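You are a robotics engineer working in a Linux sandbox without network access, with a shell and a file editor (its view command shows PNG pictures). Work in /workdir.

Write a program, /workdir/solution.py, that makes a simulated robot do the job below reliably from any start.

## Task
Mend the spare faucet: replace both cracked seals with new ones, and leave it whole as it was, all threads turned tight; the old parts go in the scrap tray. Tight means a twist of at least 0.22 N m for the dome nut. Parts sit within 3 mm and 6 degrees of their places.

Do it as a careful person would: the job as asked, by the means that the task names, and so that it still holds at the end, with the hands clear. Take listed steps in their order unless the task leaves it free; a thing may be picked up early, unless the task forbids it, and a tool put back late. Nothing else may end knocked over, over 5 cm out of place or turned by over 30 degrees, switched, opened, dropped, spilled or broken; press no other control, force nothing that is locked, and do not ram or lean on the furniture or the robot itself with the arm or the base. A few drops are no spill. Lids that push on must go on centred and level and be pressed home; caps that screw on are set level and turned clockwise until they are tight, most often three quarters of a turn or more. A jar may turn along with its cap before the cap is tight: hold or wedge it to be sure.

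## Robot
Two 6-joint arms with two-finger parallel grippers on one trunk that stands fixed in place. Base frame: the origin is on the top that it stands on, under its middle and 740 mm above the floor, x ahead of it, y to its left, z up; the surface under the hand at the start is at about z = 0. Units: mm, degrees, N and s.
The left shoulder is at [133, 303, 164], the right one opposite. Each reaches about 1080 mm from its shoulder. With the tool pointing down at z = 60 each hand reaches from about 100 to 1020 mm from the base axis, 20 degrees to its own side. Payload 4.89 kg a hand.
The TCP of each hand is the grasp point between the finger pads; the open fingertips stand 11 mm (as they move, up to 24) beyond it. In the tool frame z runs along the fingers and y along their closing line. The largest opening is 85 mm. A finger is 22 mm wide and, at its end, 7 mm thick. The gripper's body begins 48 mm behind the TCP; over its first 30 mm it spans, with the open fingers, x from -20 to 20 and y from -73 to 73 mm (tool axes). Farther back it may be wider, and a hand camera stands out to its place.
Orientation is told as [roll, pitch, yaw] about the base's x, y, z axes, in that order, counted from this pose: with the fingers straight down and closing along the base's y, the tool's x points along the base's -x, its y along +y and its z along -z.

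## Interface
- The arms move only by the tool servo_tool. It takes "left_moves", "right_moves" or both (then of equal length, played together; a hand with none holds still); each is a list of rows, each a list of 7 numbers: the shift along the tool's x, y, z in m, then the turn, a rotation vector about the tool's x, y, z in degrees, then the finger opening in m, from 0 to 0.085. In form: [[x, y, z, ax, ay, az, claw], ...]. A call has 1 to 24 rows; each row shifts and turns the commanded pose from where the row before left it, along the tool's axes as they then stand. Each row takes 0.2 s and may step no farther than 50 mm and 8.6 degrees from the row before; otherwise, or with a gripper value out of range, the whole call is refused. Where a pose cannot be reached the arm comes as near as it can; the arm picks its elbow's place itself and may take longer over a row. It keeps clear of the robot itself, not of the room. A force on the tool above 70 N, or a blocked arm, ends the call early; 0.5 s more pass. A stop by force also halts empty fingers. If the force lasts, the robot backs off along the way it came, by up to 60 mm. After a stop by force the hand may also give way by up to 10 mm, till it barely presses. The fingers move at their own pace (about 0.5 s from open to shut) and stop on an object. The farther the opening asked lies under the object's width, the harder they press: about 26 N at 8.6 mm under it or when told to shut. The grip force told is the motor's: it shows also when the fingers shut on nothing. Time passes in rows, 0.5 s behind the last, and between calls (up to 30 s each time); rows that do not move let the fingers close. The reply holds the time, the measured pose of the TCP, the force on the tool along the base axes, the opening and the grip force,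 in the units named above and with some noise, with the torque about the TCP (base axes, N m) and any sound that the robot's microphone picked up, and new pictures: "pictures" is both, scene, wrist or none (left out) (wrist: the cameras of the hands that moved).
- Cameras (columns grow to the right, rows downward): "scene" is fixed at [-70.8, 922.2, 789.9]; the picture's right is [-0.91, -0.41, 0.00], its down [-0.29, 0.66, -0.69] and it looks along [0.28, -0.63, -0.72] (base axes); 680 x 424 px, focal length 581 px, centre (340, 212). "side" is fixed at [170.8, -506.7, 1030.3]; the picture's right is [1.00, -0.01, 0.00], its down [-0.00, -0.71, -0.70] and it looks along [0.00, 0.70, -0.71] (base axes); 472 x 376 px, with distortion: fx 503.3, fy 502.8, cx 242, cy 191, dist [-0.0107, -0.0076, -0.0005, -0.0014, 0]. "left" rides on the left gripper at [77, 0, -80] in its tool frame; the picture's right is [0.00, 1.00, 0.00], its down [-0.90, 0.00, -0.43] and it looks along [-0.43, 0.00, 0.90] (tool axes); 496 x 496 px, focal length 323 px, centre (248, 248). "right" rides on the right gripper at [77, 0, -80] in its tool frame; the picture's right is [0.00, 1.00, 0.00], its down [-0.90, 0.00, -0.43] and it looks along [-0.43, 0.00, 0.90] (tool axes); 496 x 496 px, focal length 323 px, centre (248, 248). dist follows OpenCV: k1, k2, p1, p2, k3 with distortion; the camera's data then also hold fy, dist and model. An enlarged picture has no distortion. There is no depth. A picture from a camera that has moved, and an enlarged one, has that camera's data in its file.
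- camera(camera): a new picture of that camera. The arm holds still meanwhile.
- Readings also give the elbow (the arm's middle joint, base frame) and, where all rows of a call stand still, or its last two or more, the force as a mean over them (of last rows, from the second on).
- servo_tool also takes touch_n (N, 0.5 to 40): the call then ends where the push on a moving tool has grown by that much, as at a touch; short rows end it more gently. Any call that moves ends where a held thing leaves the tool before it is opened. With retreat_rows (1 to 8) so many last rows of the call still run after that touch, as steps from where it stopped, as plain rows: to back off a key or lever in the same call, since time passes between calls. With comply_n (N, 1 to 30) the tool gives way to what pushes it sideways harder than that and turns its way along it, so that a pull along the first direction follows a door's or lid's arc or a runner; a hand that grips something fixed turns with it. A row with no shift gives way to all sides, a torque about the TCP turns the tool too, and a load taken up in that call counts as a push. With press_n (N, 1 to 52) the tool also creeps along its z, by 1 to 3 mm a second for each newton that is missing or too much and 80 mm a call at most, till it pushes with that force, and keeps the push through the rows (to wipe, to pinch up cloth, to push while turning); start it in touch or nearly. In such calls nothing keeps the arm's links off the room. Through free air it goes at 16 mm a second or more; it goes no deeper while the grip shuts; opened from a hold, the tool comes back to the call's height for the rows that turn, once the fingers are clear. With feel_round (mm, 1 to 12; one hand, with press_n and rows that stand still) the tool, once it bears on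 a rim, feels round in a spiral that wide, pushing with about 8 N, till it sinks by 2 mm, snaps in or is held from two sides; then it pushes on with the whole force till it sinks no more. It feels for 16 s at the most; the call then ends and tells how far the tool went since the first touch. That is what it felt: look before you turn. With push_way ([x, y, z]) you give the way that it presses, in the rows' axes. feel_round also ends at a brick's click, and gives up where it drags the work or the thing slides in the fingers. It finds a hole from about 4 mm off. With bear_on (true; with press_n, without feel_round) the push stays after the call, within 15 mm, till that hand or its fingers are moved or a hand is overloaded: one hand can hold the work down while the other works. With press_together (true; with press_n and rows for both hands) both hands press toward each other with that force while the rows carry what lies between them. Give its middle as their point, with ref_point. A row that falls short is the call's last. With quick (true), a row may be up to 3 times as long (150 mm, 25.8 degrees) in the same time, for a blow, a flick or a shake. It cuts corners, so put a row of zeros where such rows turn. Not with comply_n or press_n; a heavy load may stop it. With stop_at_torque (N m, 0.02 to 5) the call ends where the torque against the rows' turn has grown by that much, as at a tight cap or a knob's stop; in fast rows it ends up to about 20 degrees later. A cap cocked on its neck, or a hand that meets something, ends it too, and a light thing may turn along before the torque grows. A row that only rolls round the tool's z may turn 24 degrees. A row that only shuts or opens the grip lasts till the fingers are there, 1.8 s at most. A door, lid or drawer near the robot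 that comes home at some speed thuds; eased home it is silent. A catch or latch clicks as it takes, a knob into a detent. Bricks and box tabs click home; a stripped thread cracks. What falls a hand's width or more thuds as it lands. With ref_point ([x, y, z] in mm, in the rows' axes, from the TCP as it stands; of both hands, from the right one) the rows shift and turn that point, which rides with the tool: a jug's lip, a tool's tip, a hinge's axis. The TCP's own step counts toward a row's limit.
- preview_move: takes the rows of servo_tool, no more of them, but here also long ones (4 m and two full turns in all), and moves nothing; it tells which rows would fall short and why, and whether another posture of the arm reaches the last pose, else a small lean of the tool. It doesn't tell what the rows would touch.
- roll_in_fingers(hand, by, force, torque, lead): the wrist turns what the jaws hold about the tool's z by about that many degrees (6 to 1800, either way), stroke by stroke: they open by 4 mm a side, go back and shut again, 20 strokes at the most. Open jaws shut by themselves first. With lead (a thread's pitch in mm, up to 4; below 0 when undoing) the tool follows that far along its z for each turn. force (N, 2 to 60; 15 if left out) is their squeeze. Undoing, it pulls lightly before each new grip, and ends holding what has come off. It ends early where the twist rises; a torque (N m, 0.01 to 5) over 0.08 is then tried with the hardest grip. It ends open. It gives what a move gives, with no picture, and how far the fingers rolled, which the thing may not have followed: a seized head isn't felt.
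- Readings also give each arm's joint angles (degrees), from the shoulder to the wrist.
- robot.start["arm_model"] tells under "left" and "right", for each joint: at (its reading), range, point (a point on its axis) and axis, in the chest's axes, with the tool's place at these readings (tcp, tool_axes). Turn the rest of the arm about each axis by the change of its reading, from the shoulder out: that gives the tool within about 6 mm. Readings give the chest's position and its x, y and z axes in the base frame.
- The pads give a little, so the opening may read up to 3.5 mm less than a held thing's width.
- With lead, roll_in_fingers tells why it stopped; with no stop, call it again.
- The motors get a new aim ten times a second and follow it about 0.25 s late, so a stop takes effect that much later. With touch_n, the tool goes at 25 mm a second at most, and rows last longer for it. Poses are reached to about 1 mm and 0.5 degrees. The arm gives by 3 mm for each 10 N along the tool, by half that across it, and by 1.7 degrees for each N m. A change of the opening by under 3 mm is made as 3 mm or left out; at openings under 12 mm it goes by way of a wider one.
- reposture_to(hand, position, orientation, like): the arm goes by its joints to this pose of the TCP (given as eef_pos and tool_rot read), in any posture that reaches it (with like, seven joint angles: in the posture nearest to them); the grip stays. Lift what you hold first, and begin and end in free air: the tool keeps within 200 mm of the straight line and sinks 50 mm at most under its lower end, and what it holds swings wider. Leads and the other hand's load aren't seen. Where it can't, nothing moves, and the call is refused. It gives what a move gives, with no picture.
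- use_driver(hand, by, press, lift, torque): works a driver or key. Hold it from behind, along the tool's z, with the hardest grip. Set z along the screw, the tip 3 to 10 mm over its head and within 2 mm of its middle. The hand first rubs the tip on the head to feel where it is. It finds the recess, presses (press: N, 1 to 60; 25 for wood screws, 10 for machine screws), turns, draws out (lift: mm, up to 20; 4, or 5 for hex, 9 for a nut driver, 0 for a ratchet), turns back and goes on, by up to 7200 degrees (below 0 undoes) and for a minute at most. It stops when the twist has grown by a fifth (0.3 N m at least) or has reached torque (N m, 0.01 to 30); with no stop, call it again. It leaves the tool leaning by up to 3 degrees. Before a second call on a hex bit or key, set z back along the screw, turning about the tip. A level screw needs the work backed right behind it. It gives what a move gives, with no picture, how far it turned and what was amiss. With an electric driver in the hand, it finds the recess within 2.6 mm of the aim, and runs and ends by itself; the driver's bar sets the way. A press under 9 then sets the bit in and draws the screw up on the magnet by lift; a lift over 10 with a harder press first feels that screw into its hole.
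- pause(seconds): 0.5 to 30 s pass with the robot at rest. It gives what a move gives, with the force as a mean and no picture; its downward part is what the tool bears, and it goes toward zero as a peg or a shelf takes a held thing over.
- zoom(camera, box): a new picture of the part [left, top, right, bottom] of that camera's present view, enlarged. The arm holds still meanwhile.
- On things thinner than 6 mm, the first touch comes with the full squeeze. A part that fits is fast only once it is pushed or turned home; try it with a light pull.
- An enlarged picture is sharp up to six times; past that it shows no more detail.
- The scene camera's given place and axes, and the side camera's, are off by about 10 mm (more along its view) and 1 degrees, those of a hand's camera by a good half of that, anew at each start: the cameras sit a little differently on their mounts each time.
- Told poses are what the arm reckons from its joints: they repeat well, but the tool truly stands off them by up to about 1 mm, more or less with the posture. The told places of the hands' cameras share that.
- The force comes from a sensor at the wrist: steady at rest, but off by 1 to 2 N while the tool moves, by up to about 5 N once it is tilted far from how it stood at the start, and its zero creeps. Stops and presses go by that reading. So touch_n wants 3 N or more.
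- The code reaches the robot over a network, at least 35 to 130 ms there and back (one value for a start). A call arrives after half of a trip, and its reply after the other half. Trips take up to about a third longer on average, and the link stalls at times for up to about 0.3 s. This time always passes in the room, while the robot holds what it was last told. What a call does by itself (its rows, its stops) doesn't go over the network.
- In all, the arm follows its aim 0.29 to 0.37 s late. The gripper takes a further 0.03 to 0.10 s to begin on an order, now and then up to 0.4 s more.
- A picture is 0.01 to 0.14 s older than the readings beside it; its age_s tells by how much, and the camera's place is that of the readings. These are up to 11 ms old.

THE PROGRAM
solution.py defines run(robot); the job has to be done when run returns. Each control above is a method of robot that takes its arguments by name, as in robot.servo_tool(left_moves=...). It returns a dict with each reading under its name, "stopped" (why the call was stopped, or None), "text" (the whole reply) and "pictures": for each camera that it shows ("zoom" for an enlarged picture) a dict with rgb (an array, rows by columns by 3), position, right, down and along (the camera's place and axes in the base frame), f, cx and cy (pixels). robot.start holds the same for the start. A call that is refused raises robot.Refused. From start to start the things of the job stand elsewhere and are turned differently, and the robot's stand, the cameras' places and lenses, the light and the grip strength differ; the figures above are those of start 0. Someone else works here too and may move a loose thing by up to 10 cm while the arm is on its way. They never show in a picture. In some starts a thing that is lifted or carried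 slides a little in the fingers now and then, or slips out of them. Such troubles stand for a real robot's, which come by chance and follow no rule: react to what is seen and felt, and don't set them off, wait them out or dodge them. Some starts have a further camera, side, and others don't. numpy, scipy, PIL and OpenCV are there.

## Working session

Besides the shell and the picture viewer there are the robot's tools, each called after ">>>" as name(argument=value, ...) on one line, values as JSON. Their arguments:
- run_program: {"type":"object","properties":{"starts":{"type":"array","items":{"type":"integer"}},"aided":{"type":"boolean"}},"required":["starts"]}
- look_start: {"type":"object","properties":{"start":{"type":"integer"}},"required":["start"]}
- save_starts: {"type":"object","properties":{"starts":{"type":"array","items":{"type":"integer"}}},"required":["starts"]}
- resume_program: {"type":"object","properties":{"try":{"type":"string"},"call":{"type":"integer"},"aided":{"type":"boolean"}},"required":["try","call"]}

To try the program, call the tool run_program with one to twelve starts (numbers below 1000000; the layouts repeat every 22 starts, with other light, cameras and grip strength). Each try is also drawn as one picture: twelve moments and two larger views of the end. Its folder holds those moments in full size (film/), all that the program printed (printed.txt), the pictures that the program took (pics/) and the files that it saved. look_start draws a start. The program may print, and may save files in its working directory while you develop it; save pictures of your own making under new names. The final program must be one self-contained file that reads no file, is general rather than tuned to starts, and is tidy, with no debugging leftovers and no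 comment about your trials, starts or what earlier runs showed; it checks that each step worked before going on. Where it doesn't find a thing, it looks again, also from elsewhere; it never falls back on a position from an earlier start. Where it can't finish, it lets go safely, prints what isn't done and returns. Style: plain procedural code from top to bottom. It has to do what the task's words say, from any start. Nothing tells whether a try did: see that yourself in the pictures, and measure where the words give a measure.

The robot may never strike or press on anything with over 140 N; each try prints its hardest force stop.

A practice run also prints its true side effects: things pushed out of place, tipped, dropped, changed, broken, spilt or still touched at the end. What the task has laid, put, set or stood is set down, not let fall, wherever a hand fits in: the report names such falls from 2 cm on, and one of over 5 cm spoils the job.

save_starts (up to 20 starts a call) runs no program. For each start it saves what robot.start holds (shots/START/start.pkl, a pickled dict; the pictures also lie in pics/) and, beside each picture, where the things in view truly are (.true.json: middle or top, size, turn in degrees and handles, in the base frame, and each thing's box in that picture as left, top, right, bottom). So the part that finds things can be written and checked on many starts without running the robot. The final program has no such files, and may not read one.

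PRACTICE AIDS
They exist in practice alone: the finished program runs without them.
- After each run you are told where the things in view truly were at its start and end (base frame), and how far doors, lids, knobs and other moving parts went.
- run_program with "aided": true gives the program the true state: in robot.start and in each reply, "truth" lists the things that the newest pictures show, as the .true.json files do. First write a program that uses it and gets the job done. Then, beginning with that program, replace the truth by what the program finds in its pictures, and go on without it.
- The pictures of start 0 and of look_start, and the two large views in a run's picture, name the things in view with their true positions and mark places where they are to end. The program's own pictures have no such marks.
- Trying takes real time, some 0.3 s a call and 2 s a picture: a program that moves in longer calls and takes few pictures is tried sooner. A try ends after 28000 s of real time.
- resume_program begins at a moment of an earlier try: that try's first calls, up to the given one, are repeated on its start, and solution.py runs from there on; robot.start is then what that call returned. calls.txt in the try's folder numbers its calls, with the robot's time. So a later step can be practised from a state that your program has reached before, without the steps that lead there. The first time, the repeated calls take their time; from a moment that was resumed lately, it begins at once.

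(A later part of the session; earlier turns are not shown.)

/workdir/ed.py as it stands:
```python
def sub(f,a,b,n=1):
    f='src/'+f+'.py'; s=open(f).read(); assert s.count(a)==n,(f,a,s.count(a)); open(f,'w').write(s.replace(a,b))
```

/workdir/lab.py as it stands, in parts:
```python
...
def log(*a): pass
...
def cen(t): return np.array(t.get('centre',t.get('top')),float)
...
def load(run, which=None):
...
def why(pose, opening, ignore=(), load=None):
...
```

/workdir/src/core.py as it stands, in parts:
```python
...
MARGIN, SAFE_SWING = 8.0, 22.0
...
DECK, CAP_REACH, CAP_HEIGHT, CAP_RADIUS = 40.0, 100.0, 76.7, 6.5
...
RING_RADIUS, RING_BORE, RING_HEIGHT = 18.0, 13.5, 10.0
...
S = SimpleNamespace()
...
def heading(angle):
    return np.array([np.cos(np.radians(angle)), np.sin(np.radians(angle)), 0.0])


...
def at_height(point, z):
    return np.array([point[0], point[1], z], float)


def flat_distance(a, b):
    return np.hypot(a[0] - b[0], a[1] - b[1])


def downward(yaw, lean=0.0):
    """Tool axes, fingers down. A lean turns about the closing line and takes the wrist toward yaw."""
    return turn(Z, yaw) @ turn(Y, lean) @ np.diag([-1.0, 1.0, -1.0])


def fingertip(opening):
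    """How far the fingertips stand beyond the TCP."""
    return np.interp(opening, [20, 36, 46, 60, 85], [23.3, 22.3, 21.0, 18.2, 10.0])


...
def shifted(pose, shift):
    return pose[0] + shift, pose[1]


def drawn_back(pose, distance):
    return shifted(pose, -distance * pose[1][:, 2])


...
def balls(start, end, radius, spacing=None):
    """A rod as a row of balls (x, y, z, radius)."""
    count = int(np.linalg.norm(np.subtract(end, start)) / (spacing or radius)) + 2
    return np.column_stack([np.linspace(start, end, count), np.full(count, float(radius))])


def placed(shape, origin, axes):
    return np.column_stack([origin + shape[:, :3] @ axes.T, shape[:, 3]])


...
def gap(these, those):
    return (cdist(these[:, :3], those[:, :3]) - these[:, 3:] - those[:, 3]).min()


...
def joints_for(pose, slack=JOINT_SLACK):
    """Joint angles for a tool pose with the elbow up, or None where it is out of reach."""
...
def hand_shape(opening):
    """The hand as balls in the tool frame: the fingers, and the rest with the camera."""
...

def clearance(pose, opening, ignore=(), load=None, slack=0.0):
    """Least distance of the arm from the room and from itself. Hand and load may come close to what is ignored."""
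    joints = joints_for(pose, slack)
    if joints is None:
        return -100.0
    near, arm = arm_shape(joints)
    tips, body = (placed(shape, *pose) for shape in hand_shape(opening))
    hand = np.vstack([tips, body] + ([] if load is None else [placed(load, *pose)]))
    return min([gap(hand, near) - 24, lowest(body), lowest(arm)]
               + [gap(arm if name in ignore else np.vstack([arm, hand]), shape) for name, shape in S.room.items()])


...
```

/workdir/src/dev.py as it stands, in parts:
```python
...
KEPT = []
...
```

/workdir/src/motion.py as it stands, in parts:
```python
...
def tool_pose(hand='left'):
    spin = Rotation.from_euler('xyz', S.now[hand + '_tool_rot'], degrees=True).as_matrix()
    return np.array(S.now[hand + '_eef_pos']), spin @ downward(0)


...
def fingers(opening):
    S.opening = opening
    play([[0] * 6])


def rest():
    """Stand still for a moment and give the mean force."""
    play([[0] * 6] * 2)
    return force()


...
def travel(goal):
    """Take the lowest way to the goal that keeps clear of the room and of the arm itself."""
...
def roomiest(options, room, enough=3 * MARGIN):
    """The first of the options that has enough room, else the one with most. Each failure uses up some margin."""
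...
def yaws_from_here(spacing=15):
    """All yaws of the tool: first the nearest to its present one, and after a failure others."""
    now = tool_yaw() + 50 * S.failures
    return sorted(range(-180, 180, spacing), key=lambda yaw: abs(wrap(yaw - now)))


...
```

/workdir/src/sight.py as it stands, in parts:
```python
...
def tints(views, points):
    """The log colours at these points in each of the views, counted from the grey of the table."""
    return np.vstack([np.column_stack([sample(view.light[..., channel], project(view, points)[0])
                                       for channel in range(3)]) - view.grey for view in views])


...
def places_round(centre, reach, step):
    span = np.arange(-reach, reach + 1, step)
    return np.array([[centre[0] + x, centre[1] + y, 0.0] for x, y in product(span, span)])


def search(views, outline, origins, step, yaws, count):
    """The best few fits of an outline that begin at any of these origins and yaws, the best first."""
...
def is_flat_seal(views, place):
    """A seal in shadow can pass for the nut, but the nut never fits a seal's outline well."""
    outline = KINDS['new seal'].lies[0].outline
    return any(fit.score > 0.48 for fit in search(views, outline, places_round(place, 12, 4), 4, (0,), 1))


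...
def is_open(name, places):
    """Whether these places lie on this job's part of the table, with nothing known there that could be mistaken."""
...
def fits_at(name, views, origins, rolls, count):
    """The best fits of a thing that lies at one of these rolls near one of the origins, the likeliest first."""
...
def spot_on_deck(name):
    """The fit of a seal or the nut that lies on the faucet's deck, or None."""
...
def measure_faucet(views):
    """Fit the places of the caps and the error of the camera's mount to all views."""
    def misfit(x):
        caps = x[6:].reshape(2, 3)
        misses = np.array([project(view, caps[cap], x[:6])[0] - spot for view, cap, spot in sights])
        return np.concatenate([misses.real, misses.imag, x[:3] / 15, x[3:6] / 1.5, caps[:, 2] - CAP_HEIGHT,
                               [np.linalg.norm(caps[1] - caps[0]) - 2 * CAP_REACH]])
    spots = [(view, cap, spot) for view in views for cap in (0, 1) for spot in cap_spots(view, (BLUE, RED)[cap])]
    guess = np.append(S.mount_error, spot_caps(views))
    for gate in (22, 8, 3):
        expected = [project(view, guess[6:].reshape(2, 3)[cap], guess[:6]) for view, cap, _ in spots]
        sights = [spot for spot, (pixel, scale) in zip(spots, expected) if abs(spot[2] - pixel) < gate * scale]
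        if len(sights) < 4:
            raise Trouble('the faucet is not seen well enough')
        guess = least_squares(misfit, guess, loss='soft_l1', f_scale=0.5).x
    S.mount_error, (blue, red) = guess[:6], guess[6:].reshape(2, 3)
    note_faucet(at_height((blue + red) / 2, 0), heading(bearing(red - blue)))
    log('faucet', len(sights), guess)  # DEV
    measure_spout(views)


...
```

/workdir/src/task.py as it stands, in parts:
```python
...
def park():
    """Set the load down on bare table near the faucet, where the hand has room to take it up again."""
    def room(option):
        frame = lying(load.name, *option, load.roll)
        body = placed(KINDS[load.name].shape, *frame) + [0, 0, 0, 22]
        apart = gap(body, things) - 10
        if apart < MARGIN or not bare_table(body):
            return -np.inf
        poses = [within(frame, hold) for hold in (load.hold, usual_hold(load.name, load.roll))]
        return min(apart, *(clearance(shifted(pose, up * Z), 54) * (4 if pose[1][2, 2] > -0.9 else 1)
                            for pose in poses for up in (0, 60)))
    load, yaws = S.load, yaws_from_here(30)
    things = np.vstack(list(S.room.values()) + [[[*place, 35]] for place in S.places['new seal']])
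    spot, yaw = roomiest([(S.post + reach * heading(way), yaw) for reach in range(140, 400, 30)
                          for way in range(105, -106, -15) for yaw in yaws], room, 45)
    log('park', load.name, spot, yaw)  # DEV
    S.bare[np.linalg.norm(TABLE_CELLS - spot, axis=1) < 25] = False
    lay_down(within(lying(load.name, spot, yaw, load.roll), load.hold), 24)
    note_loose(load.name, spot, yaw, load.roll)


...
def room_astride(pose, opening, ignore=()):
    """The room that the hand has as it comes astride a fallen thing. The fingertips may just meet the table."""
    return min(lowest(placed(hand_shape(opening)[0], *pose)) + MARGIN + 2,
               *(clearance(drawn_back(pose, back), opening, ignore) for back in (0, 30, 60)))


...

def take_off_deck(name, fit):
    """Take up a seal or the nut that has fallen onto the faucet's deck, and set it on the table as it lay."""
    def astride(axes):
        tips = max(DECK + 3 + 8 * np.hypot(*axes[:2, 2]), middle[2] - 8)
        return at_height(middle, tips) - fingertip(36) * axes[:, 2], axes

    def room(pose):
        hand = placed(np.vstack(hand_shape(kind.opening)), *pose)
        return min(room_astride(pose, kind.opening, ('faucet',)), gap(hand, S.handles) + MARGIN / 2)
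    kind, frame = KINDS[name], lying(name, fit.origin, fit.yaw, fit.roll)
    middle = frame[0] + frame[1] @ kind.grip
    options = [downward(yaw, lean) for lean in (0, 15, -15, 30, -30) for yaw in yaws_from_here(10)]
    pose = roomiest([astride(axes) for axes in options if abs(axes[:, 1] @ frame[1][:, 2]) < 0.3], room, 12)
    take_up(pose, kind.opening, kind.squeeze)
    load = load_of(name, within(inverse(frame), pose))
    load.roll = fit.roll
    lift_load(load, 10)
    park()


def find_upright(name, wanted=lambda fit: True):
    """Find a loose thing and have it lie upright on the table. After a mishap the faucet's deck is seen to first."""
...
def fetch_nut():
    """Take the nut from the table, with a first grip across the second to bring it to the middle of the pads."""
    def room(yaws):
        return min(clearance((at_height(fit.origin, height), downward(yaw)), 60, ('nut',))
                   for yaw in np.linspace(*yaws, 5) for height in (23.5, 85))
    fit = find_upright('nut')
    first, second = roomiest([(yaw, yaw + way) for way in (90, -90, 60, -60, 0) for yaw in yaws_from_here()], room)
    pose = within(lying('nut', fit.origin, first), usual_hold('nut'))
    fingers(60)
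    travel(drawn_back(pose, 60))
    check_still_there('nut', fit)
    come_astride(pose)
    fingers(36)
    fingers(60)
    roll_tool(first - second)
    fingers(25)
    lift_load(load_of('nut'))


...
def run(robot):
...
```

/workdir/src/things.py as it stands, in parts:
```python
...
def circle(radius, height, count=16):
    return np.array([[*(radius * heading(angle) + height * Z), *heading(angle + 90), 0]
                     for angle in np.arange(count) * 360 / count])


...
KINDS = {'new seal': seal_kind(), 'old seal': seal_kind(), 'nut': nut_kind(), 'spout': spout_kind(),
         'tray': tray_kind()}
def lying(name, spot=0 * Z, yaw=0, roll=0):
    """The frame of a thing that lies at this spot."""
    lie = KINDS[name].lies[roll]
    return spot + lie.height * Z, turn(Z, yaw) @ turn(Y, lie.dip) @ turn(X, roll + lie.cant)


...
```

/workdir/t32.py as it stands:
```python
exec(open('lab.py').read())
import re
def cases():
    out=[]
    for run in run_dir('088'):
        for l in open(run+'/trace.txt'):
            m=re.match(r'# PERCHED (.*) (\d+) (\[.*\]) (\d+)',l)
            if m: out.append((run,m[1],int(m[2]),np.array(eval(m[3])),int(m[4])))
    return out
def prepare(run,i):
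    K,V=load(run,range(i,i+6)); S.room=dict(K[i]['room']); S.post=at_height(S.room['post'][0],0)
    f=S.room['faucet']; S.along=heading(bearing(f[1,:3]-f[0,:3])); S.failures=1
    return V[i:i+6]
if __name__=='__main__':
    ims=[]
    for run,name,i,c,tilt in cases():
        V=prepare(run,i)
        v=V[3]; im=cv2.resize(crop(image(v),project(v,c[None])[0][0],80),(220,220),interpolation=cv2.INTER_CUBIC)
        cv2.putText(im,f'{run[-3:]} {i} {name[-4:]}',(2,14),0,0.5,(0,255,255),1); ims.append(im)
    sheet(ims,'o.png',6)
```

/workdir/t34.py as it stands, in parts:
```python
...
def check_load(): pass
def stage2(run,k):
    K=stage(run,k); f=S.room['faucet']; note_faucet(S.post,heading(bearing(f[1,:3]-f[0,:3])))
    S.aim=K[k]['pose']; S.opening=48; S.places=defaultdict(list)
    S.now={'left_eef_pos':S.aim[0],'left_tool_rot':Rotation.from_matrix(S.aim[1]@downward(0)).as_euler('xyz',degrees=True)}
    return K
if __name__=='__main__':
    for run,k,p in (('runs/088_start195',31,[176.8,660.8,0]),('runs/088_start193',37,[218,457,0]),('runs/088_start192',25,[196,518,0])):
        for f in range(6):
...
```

```bash
cd /workdir && cat > t35.py <<'E'
exec(open('t34.py').read().replace("__name__=='__main__'","0"))
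from multiprocessing import Pool
def shoulder_room(swing):
    side=heading(swing-90); b=balls(S.shoulder + 95 * side, S.shoulder + 138 * side, 82)
    return min((gap(b,s),n) for n,s in S.room.items())
STATES=[('runs/088_start195',31,1),('runs/088_start195',31,0),('runs/088_start192',25,1),('runs/088_start192',25,0)]
def setup(run,k,spout):
    stage2(run,k); S.room.pop('nut',None)
    if not spout: S.room.pop('spout')
def job(st):
    setup(*st); out=[str(st)+' '+' '.join(f'{s}:{shoulder_room(s)[0]:.0f}' for s in range(50,170,8))]
    limit=next((s for s in range(60,170,2) if shoulder_room(s)[0]<0),170)
    S.failures=3
    for x in range(230,-50,-25):
        row=''
        for y in range(900,370,-25):
            p=np.array([x,y,0.])
            if not is_open('new seal',p[None])[0]: row+='#'; continue
            best='.'
            for lean in (0,15,25,35,45,55):
                for yaw in range(-180,180,15):
                    for sign in ((1,-1) if lean else (1,)):
                        ax=downward(yaw,sign*lean); pose=(at_height(p,5)-(fingertip(30)-5)*ax[:,2]+11*np.hypot(*ax[:2,2])*Z,ax)
                        j=joints_for(pose,0)
                        if j is None: continue
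                        if best!='.' and -j[0]>limit: continue
                        if min(clearance(drawn_back(pose,u),48) for u in (0,50))<0: continue
                        if -j[0]>limit: best='b'; continue
                        best=str(lean//10); break
                    if best not in '.b': break
                if best not in '.b': break
            row+=best
        out.append(f'{x:4d} '+' '.join(row))
    return '\n'.join(out)
if __name__=='__main__':
    print(*Pool(2).map(job,STATES),sep='\n')
E
time python t35.py
```

```text
('runs/088_start195', 31, 1) 50:84 58:66 66:49 74:32 82:17 90:6 98:-2 106:-5 114:-2 122:5 130:16 138:30 146:45 154:61 162:73
 230 0 0 0 0 0 # # # # # # # # # # # # # . 3 2 2
 205 0 0 0 0 0 0 . . . . . . . . . . . . . 3 2 2
 180 0 0 0 0 0 0 0 0 0 0 b b b b . . . . 5 3 3 3
 155 0 0 0 1 1 1 1 1 1 1 1 1 1 2 2 2 . . . . 4 3
 130 1 1 1 1 1 1 1 1 1 1 1 1 2 2 2 3 3 . . . . .
 105 1 1 1 1 1 1 1 1 1 1 2 2 2 2 3 3 . . . . . .
  80 2 2 2 2 2 2 2 2 2 2 2 2 3 3 3 4 . . . . . .
  55 2 2 2 2 2 2 2 3 3 3 3 3 3 4 4 b . . . . . .
  30 3 3 3 3 3 3 3 3 3 3 3 4 4 4 5 b . . . . . .
   5 3 3 3 4 4 4 4 4 4 4 4 5 5 5 b b b . . . . .
 -20 4 4 4 4 4 4 4 5 5 5 5 b b b b b b . . . . .
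 -45 5 5 5 5 5 5 5 5 b b b b b b b b b 5 5 3 3 3
('runs/088_start195', 31, 0) 50:84 58:93 66:94 74:78 82:63 90:50 98:39 106:31 114:28 122:28 130:33 138:41 146:52 154:61 162:73
 230 0 0 0 0 0 # # # # # # # # # # # # # . 2 2 2
 205 0 0 0 0 0 0 . . . . . . . . . . . . 2 2 2 2
 180 0 0 0 0 0 0 0 0 0 0 1 2 2 3 5 . . . 3 3 3 3
 155 0 0 0 0 0 0 0 0 0 0 1 1 1 2 2 2 . . . 4 4 3
 130 0 0 0 0 0 0 0 0 0 1 1 1 1 2 2 3 3 . . . . .
 105 0 0 0 0 0 0 0 0 0 1 1 1 1 2 2 3 . . . . . .
  80 0 0 0 0 0 0 0 0 0 1 1 1 2 2 3 3 . . . . . .
  55 0 0 0 0 0 0 0 0 0 1 1 1 2 2 3 3 . . . . . .
  30 0 0 0 0 0 0 0 0 0 1 1 1 2 2 3 3 . . . . . .
   5 0 0 0 0 0 0 0 0 0 1 1 1 1 2 2 3 4 . . . . .
 -20 0 0 0 0 0 0 0 0 0 0 1 1 1 2 2 3 3 . . . . .
 -45 0 0 0 0 0 0 0 0 0 0 1 1 1 1 2 2 3 4 5 3 3 3
('runs/088_start192', 25, 1) 50:58 58:44 66:32 74:23 82:16 90:14 98:11 106:1 114:-4 122:-4 130:3 138:14 146:28 154:44 162:62
 230 0 0 0 0 0 0 0 0 0 # # # # # # # # # # # # #
 205 0 0 0 0 0 0 0 0 0 0 . . . . . . . . . . . .
 180 0 0 0 0 0 0 0 0 0 0 1 1 1 1 . . . . . . . .
 155 0 0 0 0 0 0 0 0 0 0 1 1 1 2 2 2 5 . . . . 3
 130 0 0 0 0 0 0 0 0 0 1 1 1 1 2 2 3 3 . . . . .
 105 0 0 0 0 0 0 0 1 1 1 1 1 2 2 2 3 . . . . . .
  80 0 0 0 0 1 1 1 1 1 1 1 1 2 2 3 3 . . . . . .
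  55 1 1 1 1 1 1 1 1 1 1 2 2 2 3 3 5 . . . . . .
  30 1 1 1 1 1 1 2 2 2 2 2 3 3 3 4 b . . . . . .
   5 1 1 1 2 2 2 2 2 2 3 3 3 4 4 4 b b . . . . .
 -20 2 2 2 2 2 2 3 3 3 3 3 4 4 5 5 b b . . . . .
 -45 2 2 3 3 3 3 3 3 4 4 4 4 5 b b b b 5 5 3 3 3
('runs/088_start192', 25, 0) 50:58 58:44 66:32 74:23 82:16 90:14 98:11 106:1 114:-4 122:-4 130:3 138:14 146:28 154:44 162:62
 230 0 0 0 0 0 0 0 0 0 # # # # # # # # # # # # #
 205 0 0 0 0 0 0 0 0 0 0 . . . . . . . . . . . .
 180 0 0 0 0 0 0 0 0 0 0 1 1 1 1 . . . . . . . .
 155 0 0 0 0 0 0 0 0 0 0 1 1 1 2 2 2 5 . . . . 3
 130 0 0 0 0 0 0 0 0 0 1 1 1 1 2 2 3 3 . . . . .
 105 0 0 0 0 0 0 0 1 1 1 1 1 2 2 2 3 . . . . . .
  80 0 0 0 0 1 1 1 1 1 1 1 1 2 2 3 3 . . . . . .
  55 1 1 1 1 1 1 1 1 1 1 2 2 2 3 3 5 . . . . . .
  30 1 1 1 1 1 1 2 2 2 2 2 3 3 3 4 b . . . . . .
   5 1 1 1 2 2 2 2 2 2 3 3 3 4 4 4 b b . . . . .
 -20 2 2 2 2 2 2 3 3 3 3 3 4 4 5 5 b b . . . . .
 -45 2 2 3 3 3 3 3 3 4 4 4 4 5 b b b b 5 5 3 3 3
real	0m12.019s
user	0m20.619s
sys	0m0.055s
```

```bash
cd /workdir && python - <<'E'
from ed import sub
sub('core','''def clearance(pose, opening, ignore=(), load=None, slack=0.0):
    """Least distance of the arm from the room and from itself. Hand and load may come close to what is ignored."""
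    joints = joints_for(pose, slack)
    if joints is None:
        return -100.0
''','''def is_barred(swing):
    """Whether the shoulder would meet the faucet on its way round to this swing of the arm."""
    passed = [[*(S.shoulder + 138 * heading(angle - 90)), 82] for angle in range(80, int(swing), 4)]
    return bool(passed) and gap(np.array(passed), np.vstack(list(S.room.values()))) < 1


def clearance(pose, opening, ignore=(), load=None, slack=0.0):
    """Least distance of the arm from the room and from itself. Hand and load may come close to what is ignored.
    Without slack, a pose that the arm cannot swing round to has no room."""
    joints = joints_for(pose, slack)
    if joints is None or not slack and is_barred(-joints[0]):
        return -100.0
''')
sub('task','''def take_off_deck(name, fit):
    """Take up a seal or the nut that has fallen onto the faucet's deck, and set it on the table as it lay."""
    def astride(axes):
        tips = max(DECK + 3 + 8 * np.hypot(*axes[:2, 2]), middle[2] - 8)
        return at_height(middle, tips) - fingertip(36) * axes[:, 2], axes

    def room(pose):
        hand = placed(np.vstack(hand_shape(kind.opening)), *pose)
        return min(room_astride(pose, kind.opening, ('faucet',)), gap(hand, S.handles) + MARGIN / 2)
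    kind, frame = KINDS[name], lying(name, fit.origin, fit.yaw, fit.roll)
    middle = frame[0] + frame[1] @ kind.grip
    options = [downward(yaw, lean) for lean in (0, 15, -15, 30, -30) for yaw in yaws_from_here(10)]
    pose = roomiest([astride(axes) for axes in options if abs(axes[:, 1] @ frame[1][:, 2]) < 0.3], room, 12)
''','''def move_to_room(name, fit):
    """Take up a seal or the nut that lies on the faucet's deck or in a tight place, and set it down as it lay."""
    def astride(axes):
        height = max(fit.origin[2] + 8 + 10 * np.hypot(*axes[:2, 2]), middle[2] - 3)
        return at_height(middle, height) - (fingertip(36) - 5) * axes[:, 2], axes

    def room(pose):
        hand = placed(np.vstack(hand_shape(kind.opening)), *pose)
        return min(room_astride(pose, kind.opening, (name, 'faucet')), gap(hand, beside) + MARGIN / 2)
    kind, frame = KINDS[name], lying(name, fit.origin, fit.yaw, fit.roll)
    middle, beside = frame[0] + frame[1] @ kind.grip, S.handles if fit.origin[2] > 0 else S.room['faucet']
    options = [downward(yaw, lean) for lean in (0, 15, -15, 30, -30, 45, -45) for yaw in yaws_from_here(10)]
    pose = roomiest([astride(axes) for axes in options if abs(axes[:, 1] @ frame[1][:, 2]) < 0.3], room, 10)
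''')
sub('task','take_off_deck(name, fit)','move_to_room(name, fit)')
sub('task','''    fit = find_upright('nut')
    first, second = roomiest([(yaw, yaw + way) for way in (90, -90, 60, -60, 0) for yaw in yaws_from_here()], room)
''','''    fit = find_upright('nut')
    if max(room((yaw, yaw)) for yaw in yaws_from_here()) < MARGIN:
        move_to_room('nut', fit)
        fit = find_upright('nut')
    first, second = roomiest([(yaw, yaw + way) for way in (90, -90, 60, -60, 0) for yaw in yaws_from_here()], room)
''')
E
python t34.py; cat > t36.py <<'E'
exec(open('lab.py').read())
from multiprocessing import Pool
def job(run):
    out=[]
    try: K,_=load(run,())
    except Exception as e: return out
    idx=[]
    for i,k in enumerate(K):
        for t in k['truth']:
            if (t['name']=='dome nut' or t['name']=='seal' and t.get('tilt')==90) and cen(t)[2]<25 and cen(t)[2]>0 and np.linalg.norm(np.array(k['picture']['position'])-cen(t))<275:
                d=cen(t)-np.array(k['picture']['position'])
                if d@np.array(k['picture']['along'])/np.linalg.norm(d)>0.99: idx.append((i,t))
    K,V=load(run,[i for i,_ in idx]); last=None
    for (i,t),(j,u) in zip(idx,idx[1:]):
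        if j!=i+1 or t['name']!=u['name'] or last==i: continue
        last=j
        vs=[V[i],V[j]]; name='nut' if t['name']!='seal' else 'new seal'
        F=fits_at(name,vs,places_round(cen(t),12,4),KINDS[name].lies,1)
        sc={f.roll:round(float(f.score),2) for f in F}
        tr=min(KINDS[name].lies,key=lambda r:abs(r-t.get('tilt',0)))
        fit=[f for f in F if f.roll==tr][0]
        foot, axes = lying(name, fit.origin, fit.yaw, fit.roll)
        wall = np.vstack([circle((RING_RADIUS + RING_BORE) / 2, height, 24)[:, :3] for height in (5, RING_HEIGHT)])
        wall = tints(vs, foot + wall @ axes.T)
        table = tints(vs, fit.origin + circle(RING_RADIUS + 12, 0, 24)[:, :3])
        out.append((name,tr,F[0].roll,sc.get(0),sc.get(90),sc.get(180),round(float(np.median(wall)-np.quantile(table,.06)),2),round(float(np.median(wall)-np.median(table)),2),run[5:],i))
    return out
if __name__=='__main__':
    runs=[r for r in sorted(glob.glob('runs/0[678]*')) if os.path.exists(r+'/views.pkl') and r[5:8]>='068']
    R=sum(Pool(2).map(job,runs),[])
    up=[r for r in R if r[:2]==('nut',0)]; print(len(up),'upright; r180 max',sorted([r[5] for r in up])[-5:],'r90 max',sorted([r[4] for r in up])[-5:],'wrong',[r for r in up if r[2]!=0],'darkest',sorted(r[7] for r in up)[:5])
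    for r in sorted(R): 
        if r[1]: print(*r)
E
time python t36.py
```

```text
195 0 [180.5 667.3  25.7] [-0.2 -0.4 -0.9] ([('faucet/hand', -3), ('post/hand', 11), ('spout/shoulder', 14)], -84) ([('spout/shoulder', 14), ('post/hand', 18), ('spout/upper', 40)], -84) [-84.   2. 139. 118. 100. 158.] [-76.  -5. 125. 103. 100. 150.] ok
195 1 [180.5 667.3  25.7] [-0.2 -0.4 -0.9] ([('faucet/hand', -3), ('post/hand', 11), ('spout/shoulder', 14)], -84) ([('spout/shoulder', 14), ('post/hand', 18), ('spout/upper', 40)], -84) [-84.   2. 139. 118. 100. 158.] [-76.  -5. 125. 103. 100. 150.] ok
195 2 [180.5 667.3  25.7] [-0.2 -0.4 -0.9] ([('faucet/hand', -3), ('post/hand', 11), ('spout/shoulder', 14)], -84) ([('spout/shoulder', 14), ('post/hand', 18), ('spout/upper', 40)], -84) [-84.   2. 139. 118. 100. 158.] [-76.  -5. 125. 103. 100. 150.] ok
195 3 [180.5 667.3  25.7] [-0.2 -0.4 -0.9] ([('faucet/hand', -3), ('post/hand', 11), ('spout/shoulder', 14)], -84) ([('spout/shoulder', 14), ('post/hand', 18), ('spout/upper', 40)], -84) [-84.   2. 139. 118. 100. -22.] [-76.  -5. 125. 103. 100. 150.] ok
195 4 [180.5 667.3  25.7] [-0.2 -0.4 -0.9] ([('faucet/hand', -3), ('post/hand', 11), ('spout/shoulder', 14)], -84) ([('spout/shoulder', 14), ('post/hand', 18), ('spout/upper', 40)], -84) [-84.   2. 139. 118. 100. -22.] [-76.  -5. 125. 103. 100. 150.] ok
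195 5 [180.5 667.3  25.7] [-0.2 -0.4 -0.9] ([('faucet/hand', -3), ('post/hand', 11), ('spout/shoulder', 14)], -84) ([('spout/shoulder', 14), ('post/hand', 18), ('spout/upper', 40)], -84) [-84.   2. 139. 118. 100. -22.] [-76.  -5. 125. 103. 100. 150.] ok
193 0 there is no room for the hand
193 1 there is no room for the hand
193 2 there is no room for the hand
193 3 there is no room for the hand
193 4 there is no room for the hand
193 5 there is no room for the hand
192 0 there is no room for the hand
192 1 there is no room for the hand
192 2 there is no room for the hand
192 3 there is no room for the hand
192 4 there is no room for the hand
192 5 [196.  530.5  25.3] [-0.  -0.7 -0.7] ([('faucet/hand', -17), ('post/hand', -2), ('self', 7)], -90) ([('post/hand', -1), ('faucet/shoulder', 14), ('self', 20)], -90) [-90.  -2. 147. 100.  90.   0.] [-47. -27. 143. 102. 104. 134.] ok
101 upright; r180 max [0.36, 0.36, 0.36, 0.37, 0.37] r90 max [0.27, 0.27, 0.27, 0.28, 0.28] wrong [] darkest [-0.21, -0.2, -0.18, -0.17, -0.16]
new seal 90 90 0.07 0.67 None -0.41 -0.51 084_start155 43
new seal 90 90 0.13 0.57 None 0.07 -0.89 088_start186 37
new seal 90 90 0.19 0.72 None -0.52 -0.88 071_start124 34
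new seal 90 90 0.22 0.75 None -0.49 -0.85 071_start124 47
new seal 90 90 0.24 0.65 None 0.06 -0.93 088_start196 59
new seal 90 90 0.25 0.69 None 0.15 -0.93 088_start196 56
new seal 90 90 0.33 0.78 None 0.04 -0.95 088_start197 46
new seal 90 90 0.34 0.85 None -0.64 -0.79 088_start197 50
nut 90 90 0.27 0.48 0.22 0.28 -0.1 070_start127 47
nut 90 90 0.27 0.49 0.2 0.51 -0.07 070_start127 44
nut 90 90 0.29 0.4 0.16 0.58 0.09 070_start124 41
nut 90 90 0.29 0.41 0.15 0.61 0.31 070_start124 59
nut 90 90 0.29 0.43 0.15 0.64 0.32 070_start124 32
nut 90 90 0.29 0.44 0.21 0.51 -0.07 070_start127 41
nut 90 90 0.29 0.45 0.17 0.63 0.33 070_start124 29
nut 90 90 0.29 0.46 0.15 0.63 0.29 070_start124 20
nut 90 90 0.29 0.47 0.2 0.32 -0.09 070_start127 38
nut 90 90 0.29 0.48 0.2 0.32 -0.07 070_start127 35
nut 90 90 0.3 0.4 0.16 0.61 0.29 070_start124 56
nut 90 90 0.3 0.41 0.18 0.62 0.32 070_start124 35
nut 90 90 0.3 0.44 0.17 0.63 0.33 070_start124 50
nut 90 90 0.31 0.44 0.16 0.58 0.3 070_start124 53
nut 90 90 0.31 0.44 0.17 0.61 0.33 070_start124 62
nut 90 90 0.31 0.46 0.21 0.25 -0.06 070_start127 26
nut 90 90 0.39 0.42 0.24 0.55 0.3 088_start190 42
nut 180 0 0.6 0.26 0.65 0.51 0.23 088_start192 50
nut 180 180 0.29 0.17 0.38 0.5 -0.02 088_start191 39
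nut 180 180 0.41 0.24 0.65 0.5 0.07 070_start127 23
nut 180 180 0.44 0.24 0.66 0.58 0.27 088_start195 54
nut 180 180 0.46 0.24 0.64 0.62 0.24 088_start195 45
nut 180 180 0.47 0.24 0.65 0.66 0.27 088_start195 36
nut 180 180 0.53 0.27 0.64 1.26 0.36 088_start190 39
nut 180 180 0.58 0.28 0.72 1.03 0.41 088_start195 65
real	0m17.620s
user	0m27.268s
sys	0m1.422s
```

```bash
cd /workdir && python - <<'E'
from ed import sub
sub('sight','''                if name == 'nut' and is_flat_seal(close, fit.origin):
                    break
''','')
sub('sight','''def is_flat_seal(views, place):
    """A seal in shadow can pass for the nut, but the nut never fits a seal's outline well."""
    outline = KINDS['new seal'].lies[0].outline
    return any(fit.score > 0.48 for fit in search(views, outline, places_round(place, 12, 4), 4, (0,), 1))


''','')
sub('sight','''    dark = np.median(wall) - np.quantile(table, 0.06 if fit.roll else 0.5) < -0.45
''','''    may_be_shadow = name == 'new seal' and fit.roll and fit.worth < 1.25
    dark = np.median(wall) - np.quantile(table, 0.06 if may_be_shadow else 0.5) < -0.45
''')
sub('sight','''-fit.worth - 0.6 * (fit.roll != 0 and name == 'nut'))''','''-fit.worth - (fit.roll != 0 and name == 'nut'))''')
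E
cat > src/exp2.py <<'E'


# ---- gremlin
import inspect
G = SimpleNamespace(count=0, picks=None)
plain_follow, plain_keep, plain_run = follow, keep, run
class TooLong(Exception): pass
def follow(poses, **options):
    if S.load is not None and inspect.stack()[1].function == 'travel' and S.load.name != 'spout':
        if G.picks is None:
            G.rng = np.random.default_rng(int(S.robot.start['pictures']['left']['rgb'].sum()))
            G.picks = set(G.rng.choice(6, 3, replace=False).tolist()); G.seen = set()
        stack = [f.function for f in inspect.stack()]
        key = (S.load.name, S.step)
        if key not in G.seen:
            G.seen.add(key); G.count += 1
            if G.count - 1 in G.picks:
                near = [k for k, p in enumerate(poses) if flat_distance(p[0], S.post) < 90]
                k = int(G.rng.choice(near)) + 1 if near and G.rng.random() < 0.75 else int(G.rng.integers(1, len(poses)))
                if plain_follow(poses[:k]): return True
                if flat_distance(S.aim[0], S.post) < 15:
                    plain_follow([shifted(S.aim, at_height(G.rng.uniform(-1, 1, 2) * [12, 30], 0))])
                was = S.opening
                log('GREMLIN', S.load.name, tool_pose()[0] - S.post)
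                fingers(S.now['left_gripper_width'] + (26 if 'seal' in S.load.name else 10)); rest(); fingers(was)
                check_load()
                poses = poses[k:]
    return plain_follow(poses, **options) if poses else False
plain_attempt = attempt
def attempt(name, step):
    S.step = name
    return plain_attempt(name, step)
def keep(reply):
    plain_keep(reply)
    if len(KEPT) > 115: raise TooLong()
def run(robot):
    try: plain_run(robot)
    except TooLong: print('TOO LONG')
E
sh final.sh | grep -v "unused local"; cat src/core.py src/things.py src/motion.py src/sight.py src/dev.py src/task.py src/exp2.py > solution.py; python -c "import ast;ast.parse(open('solution.py').read())"
cat > t37.py <<'E'
exec(open('t32.py').read().replace("__name__=='__main__'","0"))
exec(open('t34.py').read().replace("__name__=='__main__'","0").replace("exec(open('lab.py').read())",""))
def take_up(pose,o,s): S.opening=o; travel(drawn_back(pose,60)); S.aim=pose; S.got=pose
def lift_load(*a): pass
def park(): pass
def true_place(*a): return ''
for run,name,i,c,tilt in cases():
    V=prepare(run,i); stage2(run,i); S.failures=1
    views_of_post=lambda: V[:3]
    look_at=lambda *a,**k: V[3]
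    fit=spot_on_deck(name)
    if not fit: print(run[-3:],i,name,'not seen'); continue
    try:
        move_to_room(name,fit); p=S.got
        print(run[-3:],i,name,fit.roll,tilt,round(fit.worth,2),'err',round(flat_distance(fit.middle,c),1),'lean',round(np.degrees(np.arccos(-p[1][2,2]))),'handles',round(gap(placed(np.vstack(hand_shape(KINDS[name].opening)),*p),S.handles)),why(p,KINDS[name].opening,('faucet',)))
    except Trouble as t: print(run[-3:],i,name,t)
E
python t37.py
```

```text
unused globals ['run']
S attrs once []
1858 lines
186 20 new seal 0 0 1.7 err 0.8 lean 15 handles 7 ([('post/hand', 18), ('spout/hand', 28), ('faucet/shoulder', 35)], -63)
187 28 new seal 0 0 2.22 err 0.3 lean 0 handles 6 ([('post/hand', 14), ('spout/shoulder', 25), ('spout/upper', 51)], -78)
188 31 new seal 0 0 1.87 err 0.9 lean 0 handles 10 ([('self', 11), ('post/hand', 13), ('faucet/shoulder', 22)], -74)
189 24 new seal 0 143 1.65 err 0.4 lean 0 handles 8 ([('post/hand', 15), ('spout/shoulder', 23), ('spout/hand', 45)], -79)
189 33 nut 0 0 2.0 err 0.4 lean 15 handles 10 ([('post/hand', 21), ('spout/shoulder', 36), ('spout/hand', 47)], -72)
189 52 new seal 0 180 2.16 err 0.2 lean 15 handles 14 ([('post/hand', 12), ('spout/shoulder', 12), ('spout/upper', 38)], -85)
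190 28 new seal 0 0 1.88 err 1.2 lean 15 handles 8 ([('faucet/shoulder', 19), ('post/hand', 22), ('faucet/upper', 45)], -78)
190 47 nut 0 0 1.6 err 2.2 lean 0 handles 10 ([('post/hand', 16), ('faucet/shoulder', 30), ('spout/hand', 40)], -67)
190 61 new seal not seen
191 23 nut 180 180 0.99 err 1.6 lean 15 handles 8 ([('post/hand', 24), ('faucet/shoulder', 31), ('spout/hand', 37)], -66)
191 68 new seal 0 180 1.87 err 1.1 lean 0 handles 15 ([('post/hand', 11), ('faucet/shoulder', 27), ('self', 36)], -70)
192 20 new seal not seen
192 29 nut 180 180 1.13 err 0.5 lean 15 handles 28 ([('post/hand', 12), ('faucet/shoulder', 22), ('self', 26)], -75)
192 39 new seal 0 0 1.98 err 0.5 lean 15 handles 11 ([('post/hand', 17), ('faucet/shoulder', 29), ('spout/hand', 43)], -68)
192 60 new seal 0 0 2.01 err 0.6 lean 15 handles 22 ([('post/hand', 12), ('faucet/shoulder', 21), ('self', 26)], -75)
193 20 new seal 0 0 2.37 err 0.9 lean 0 handles 10 ([('post/hand', 13), ('spout/shoulder', 25), ('spout/upper', 51)], -77)
193 41 nut 0 0 1.94 err 0.6 lean 0 handles 12 ([('post/hand', 14), ('spout/shoulder', 19), ('spout/upper', 45)], -80)
194 24 nut 0 0 2.06 err 0.6 lean 0 handles 10 ([('post/hand', 11), ('spout/shoulder', 19), ('spout/upper', 45)], -81)
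196 24 new seal 0 0 1.97 err 0.6 lean 15 handles 8 ([('post/hand', 18), ('faucet/shoulder', 25), ('spout/hand', 38)], -71)
196 38 new seal 0 0 1.8 err 0.3 lean 15 handles 9 ([('post/hand', 23), ('faucet/shoulder', 27), ('spout/hand', 43)], -70)
196 48 new seal 90 90 1.23 err 0.7 lean 30 handles 11 ([('post/hand', 10), ('spout/hand', 15), ('faucet/shoulder', 45)], -58)
197 20 new seal 0 0 2.39 err 1.1 lean 0 handles 10 ([('post/hand', 10), ('faucet/shoulder', 29), ('self', 33)], -68)
197 29 nut 0 0 1.94 err 1.2 lean 0 handles 15 ([('post/hand', 13), ('faucet/shoulder', 28), ('self', 41)], -69)
197 39 new seal 90 90 1.4 err 0.8 lean 30 handles 14 ([('post/hand', 10), ('spout/hand', 22), ('faucet/shoulder', 30)], -67)
```

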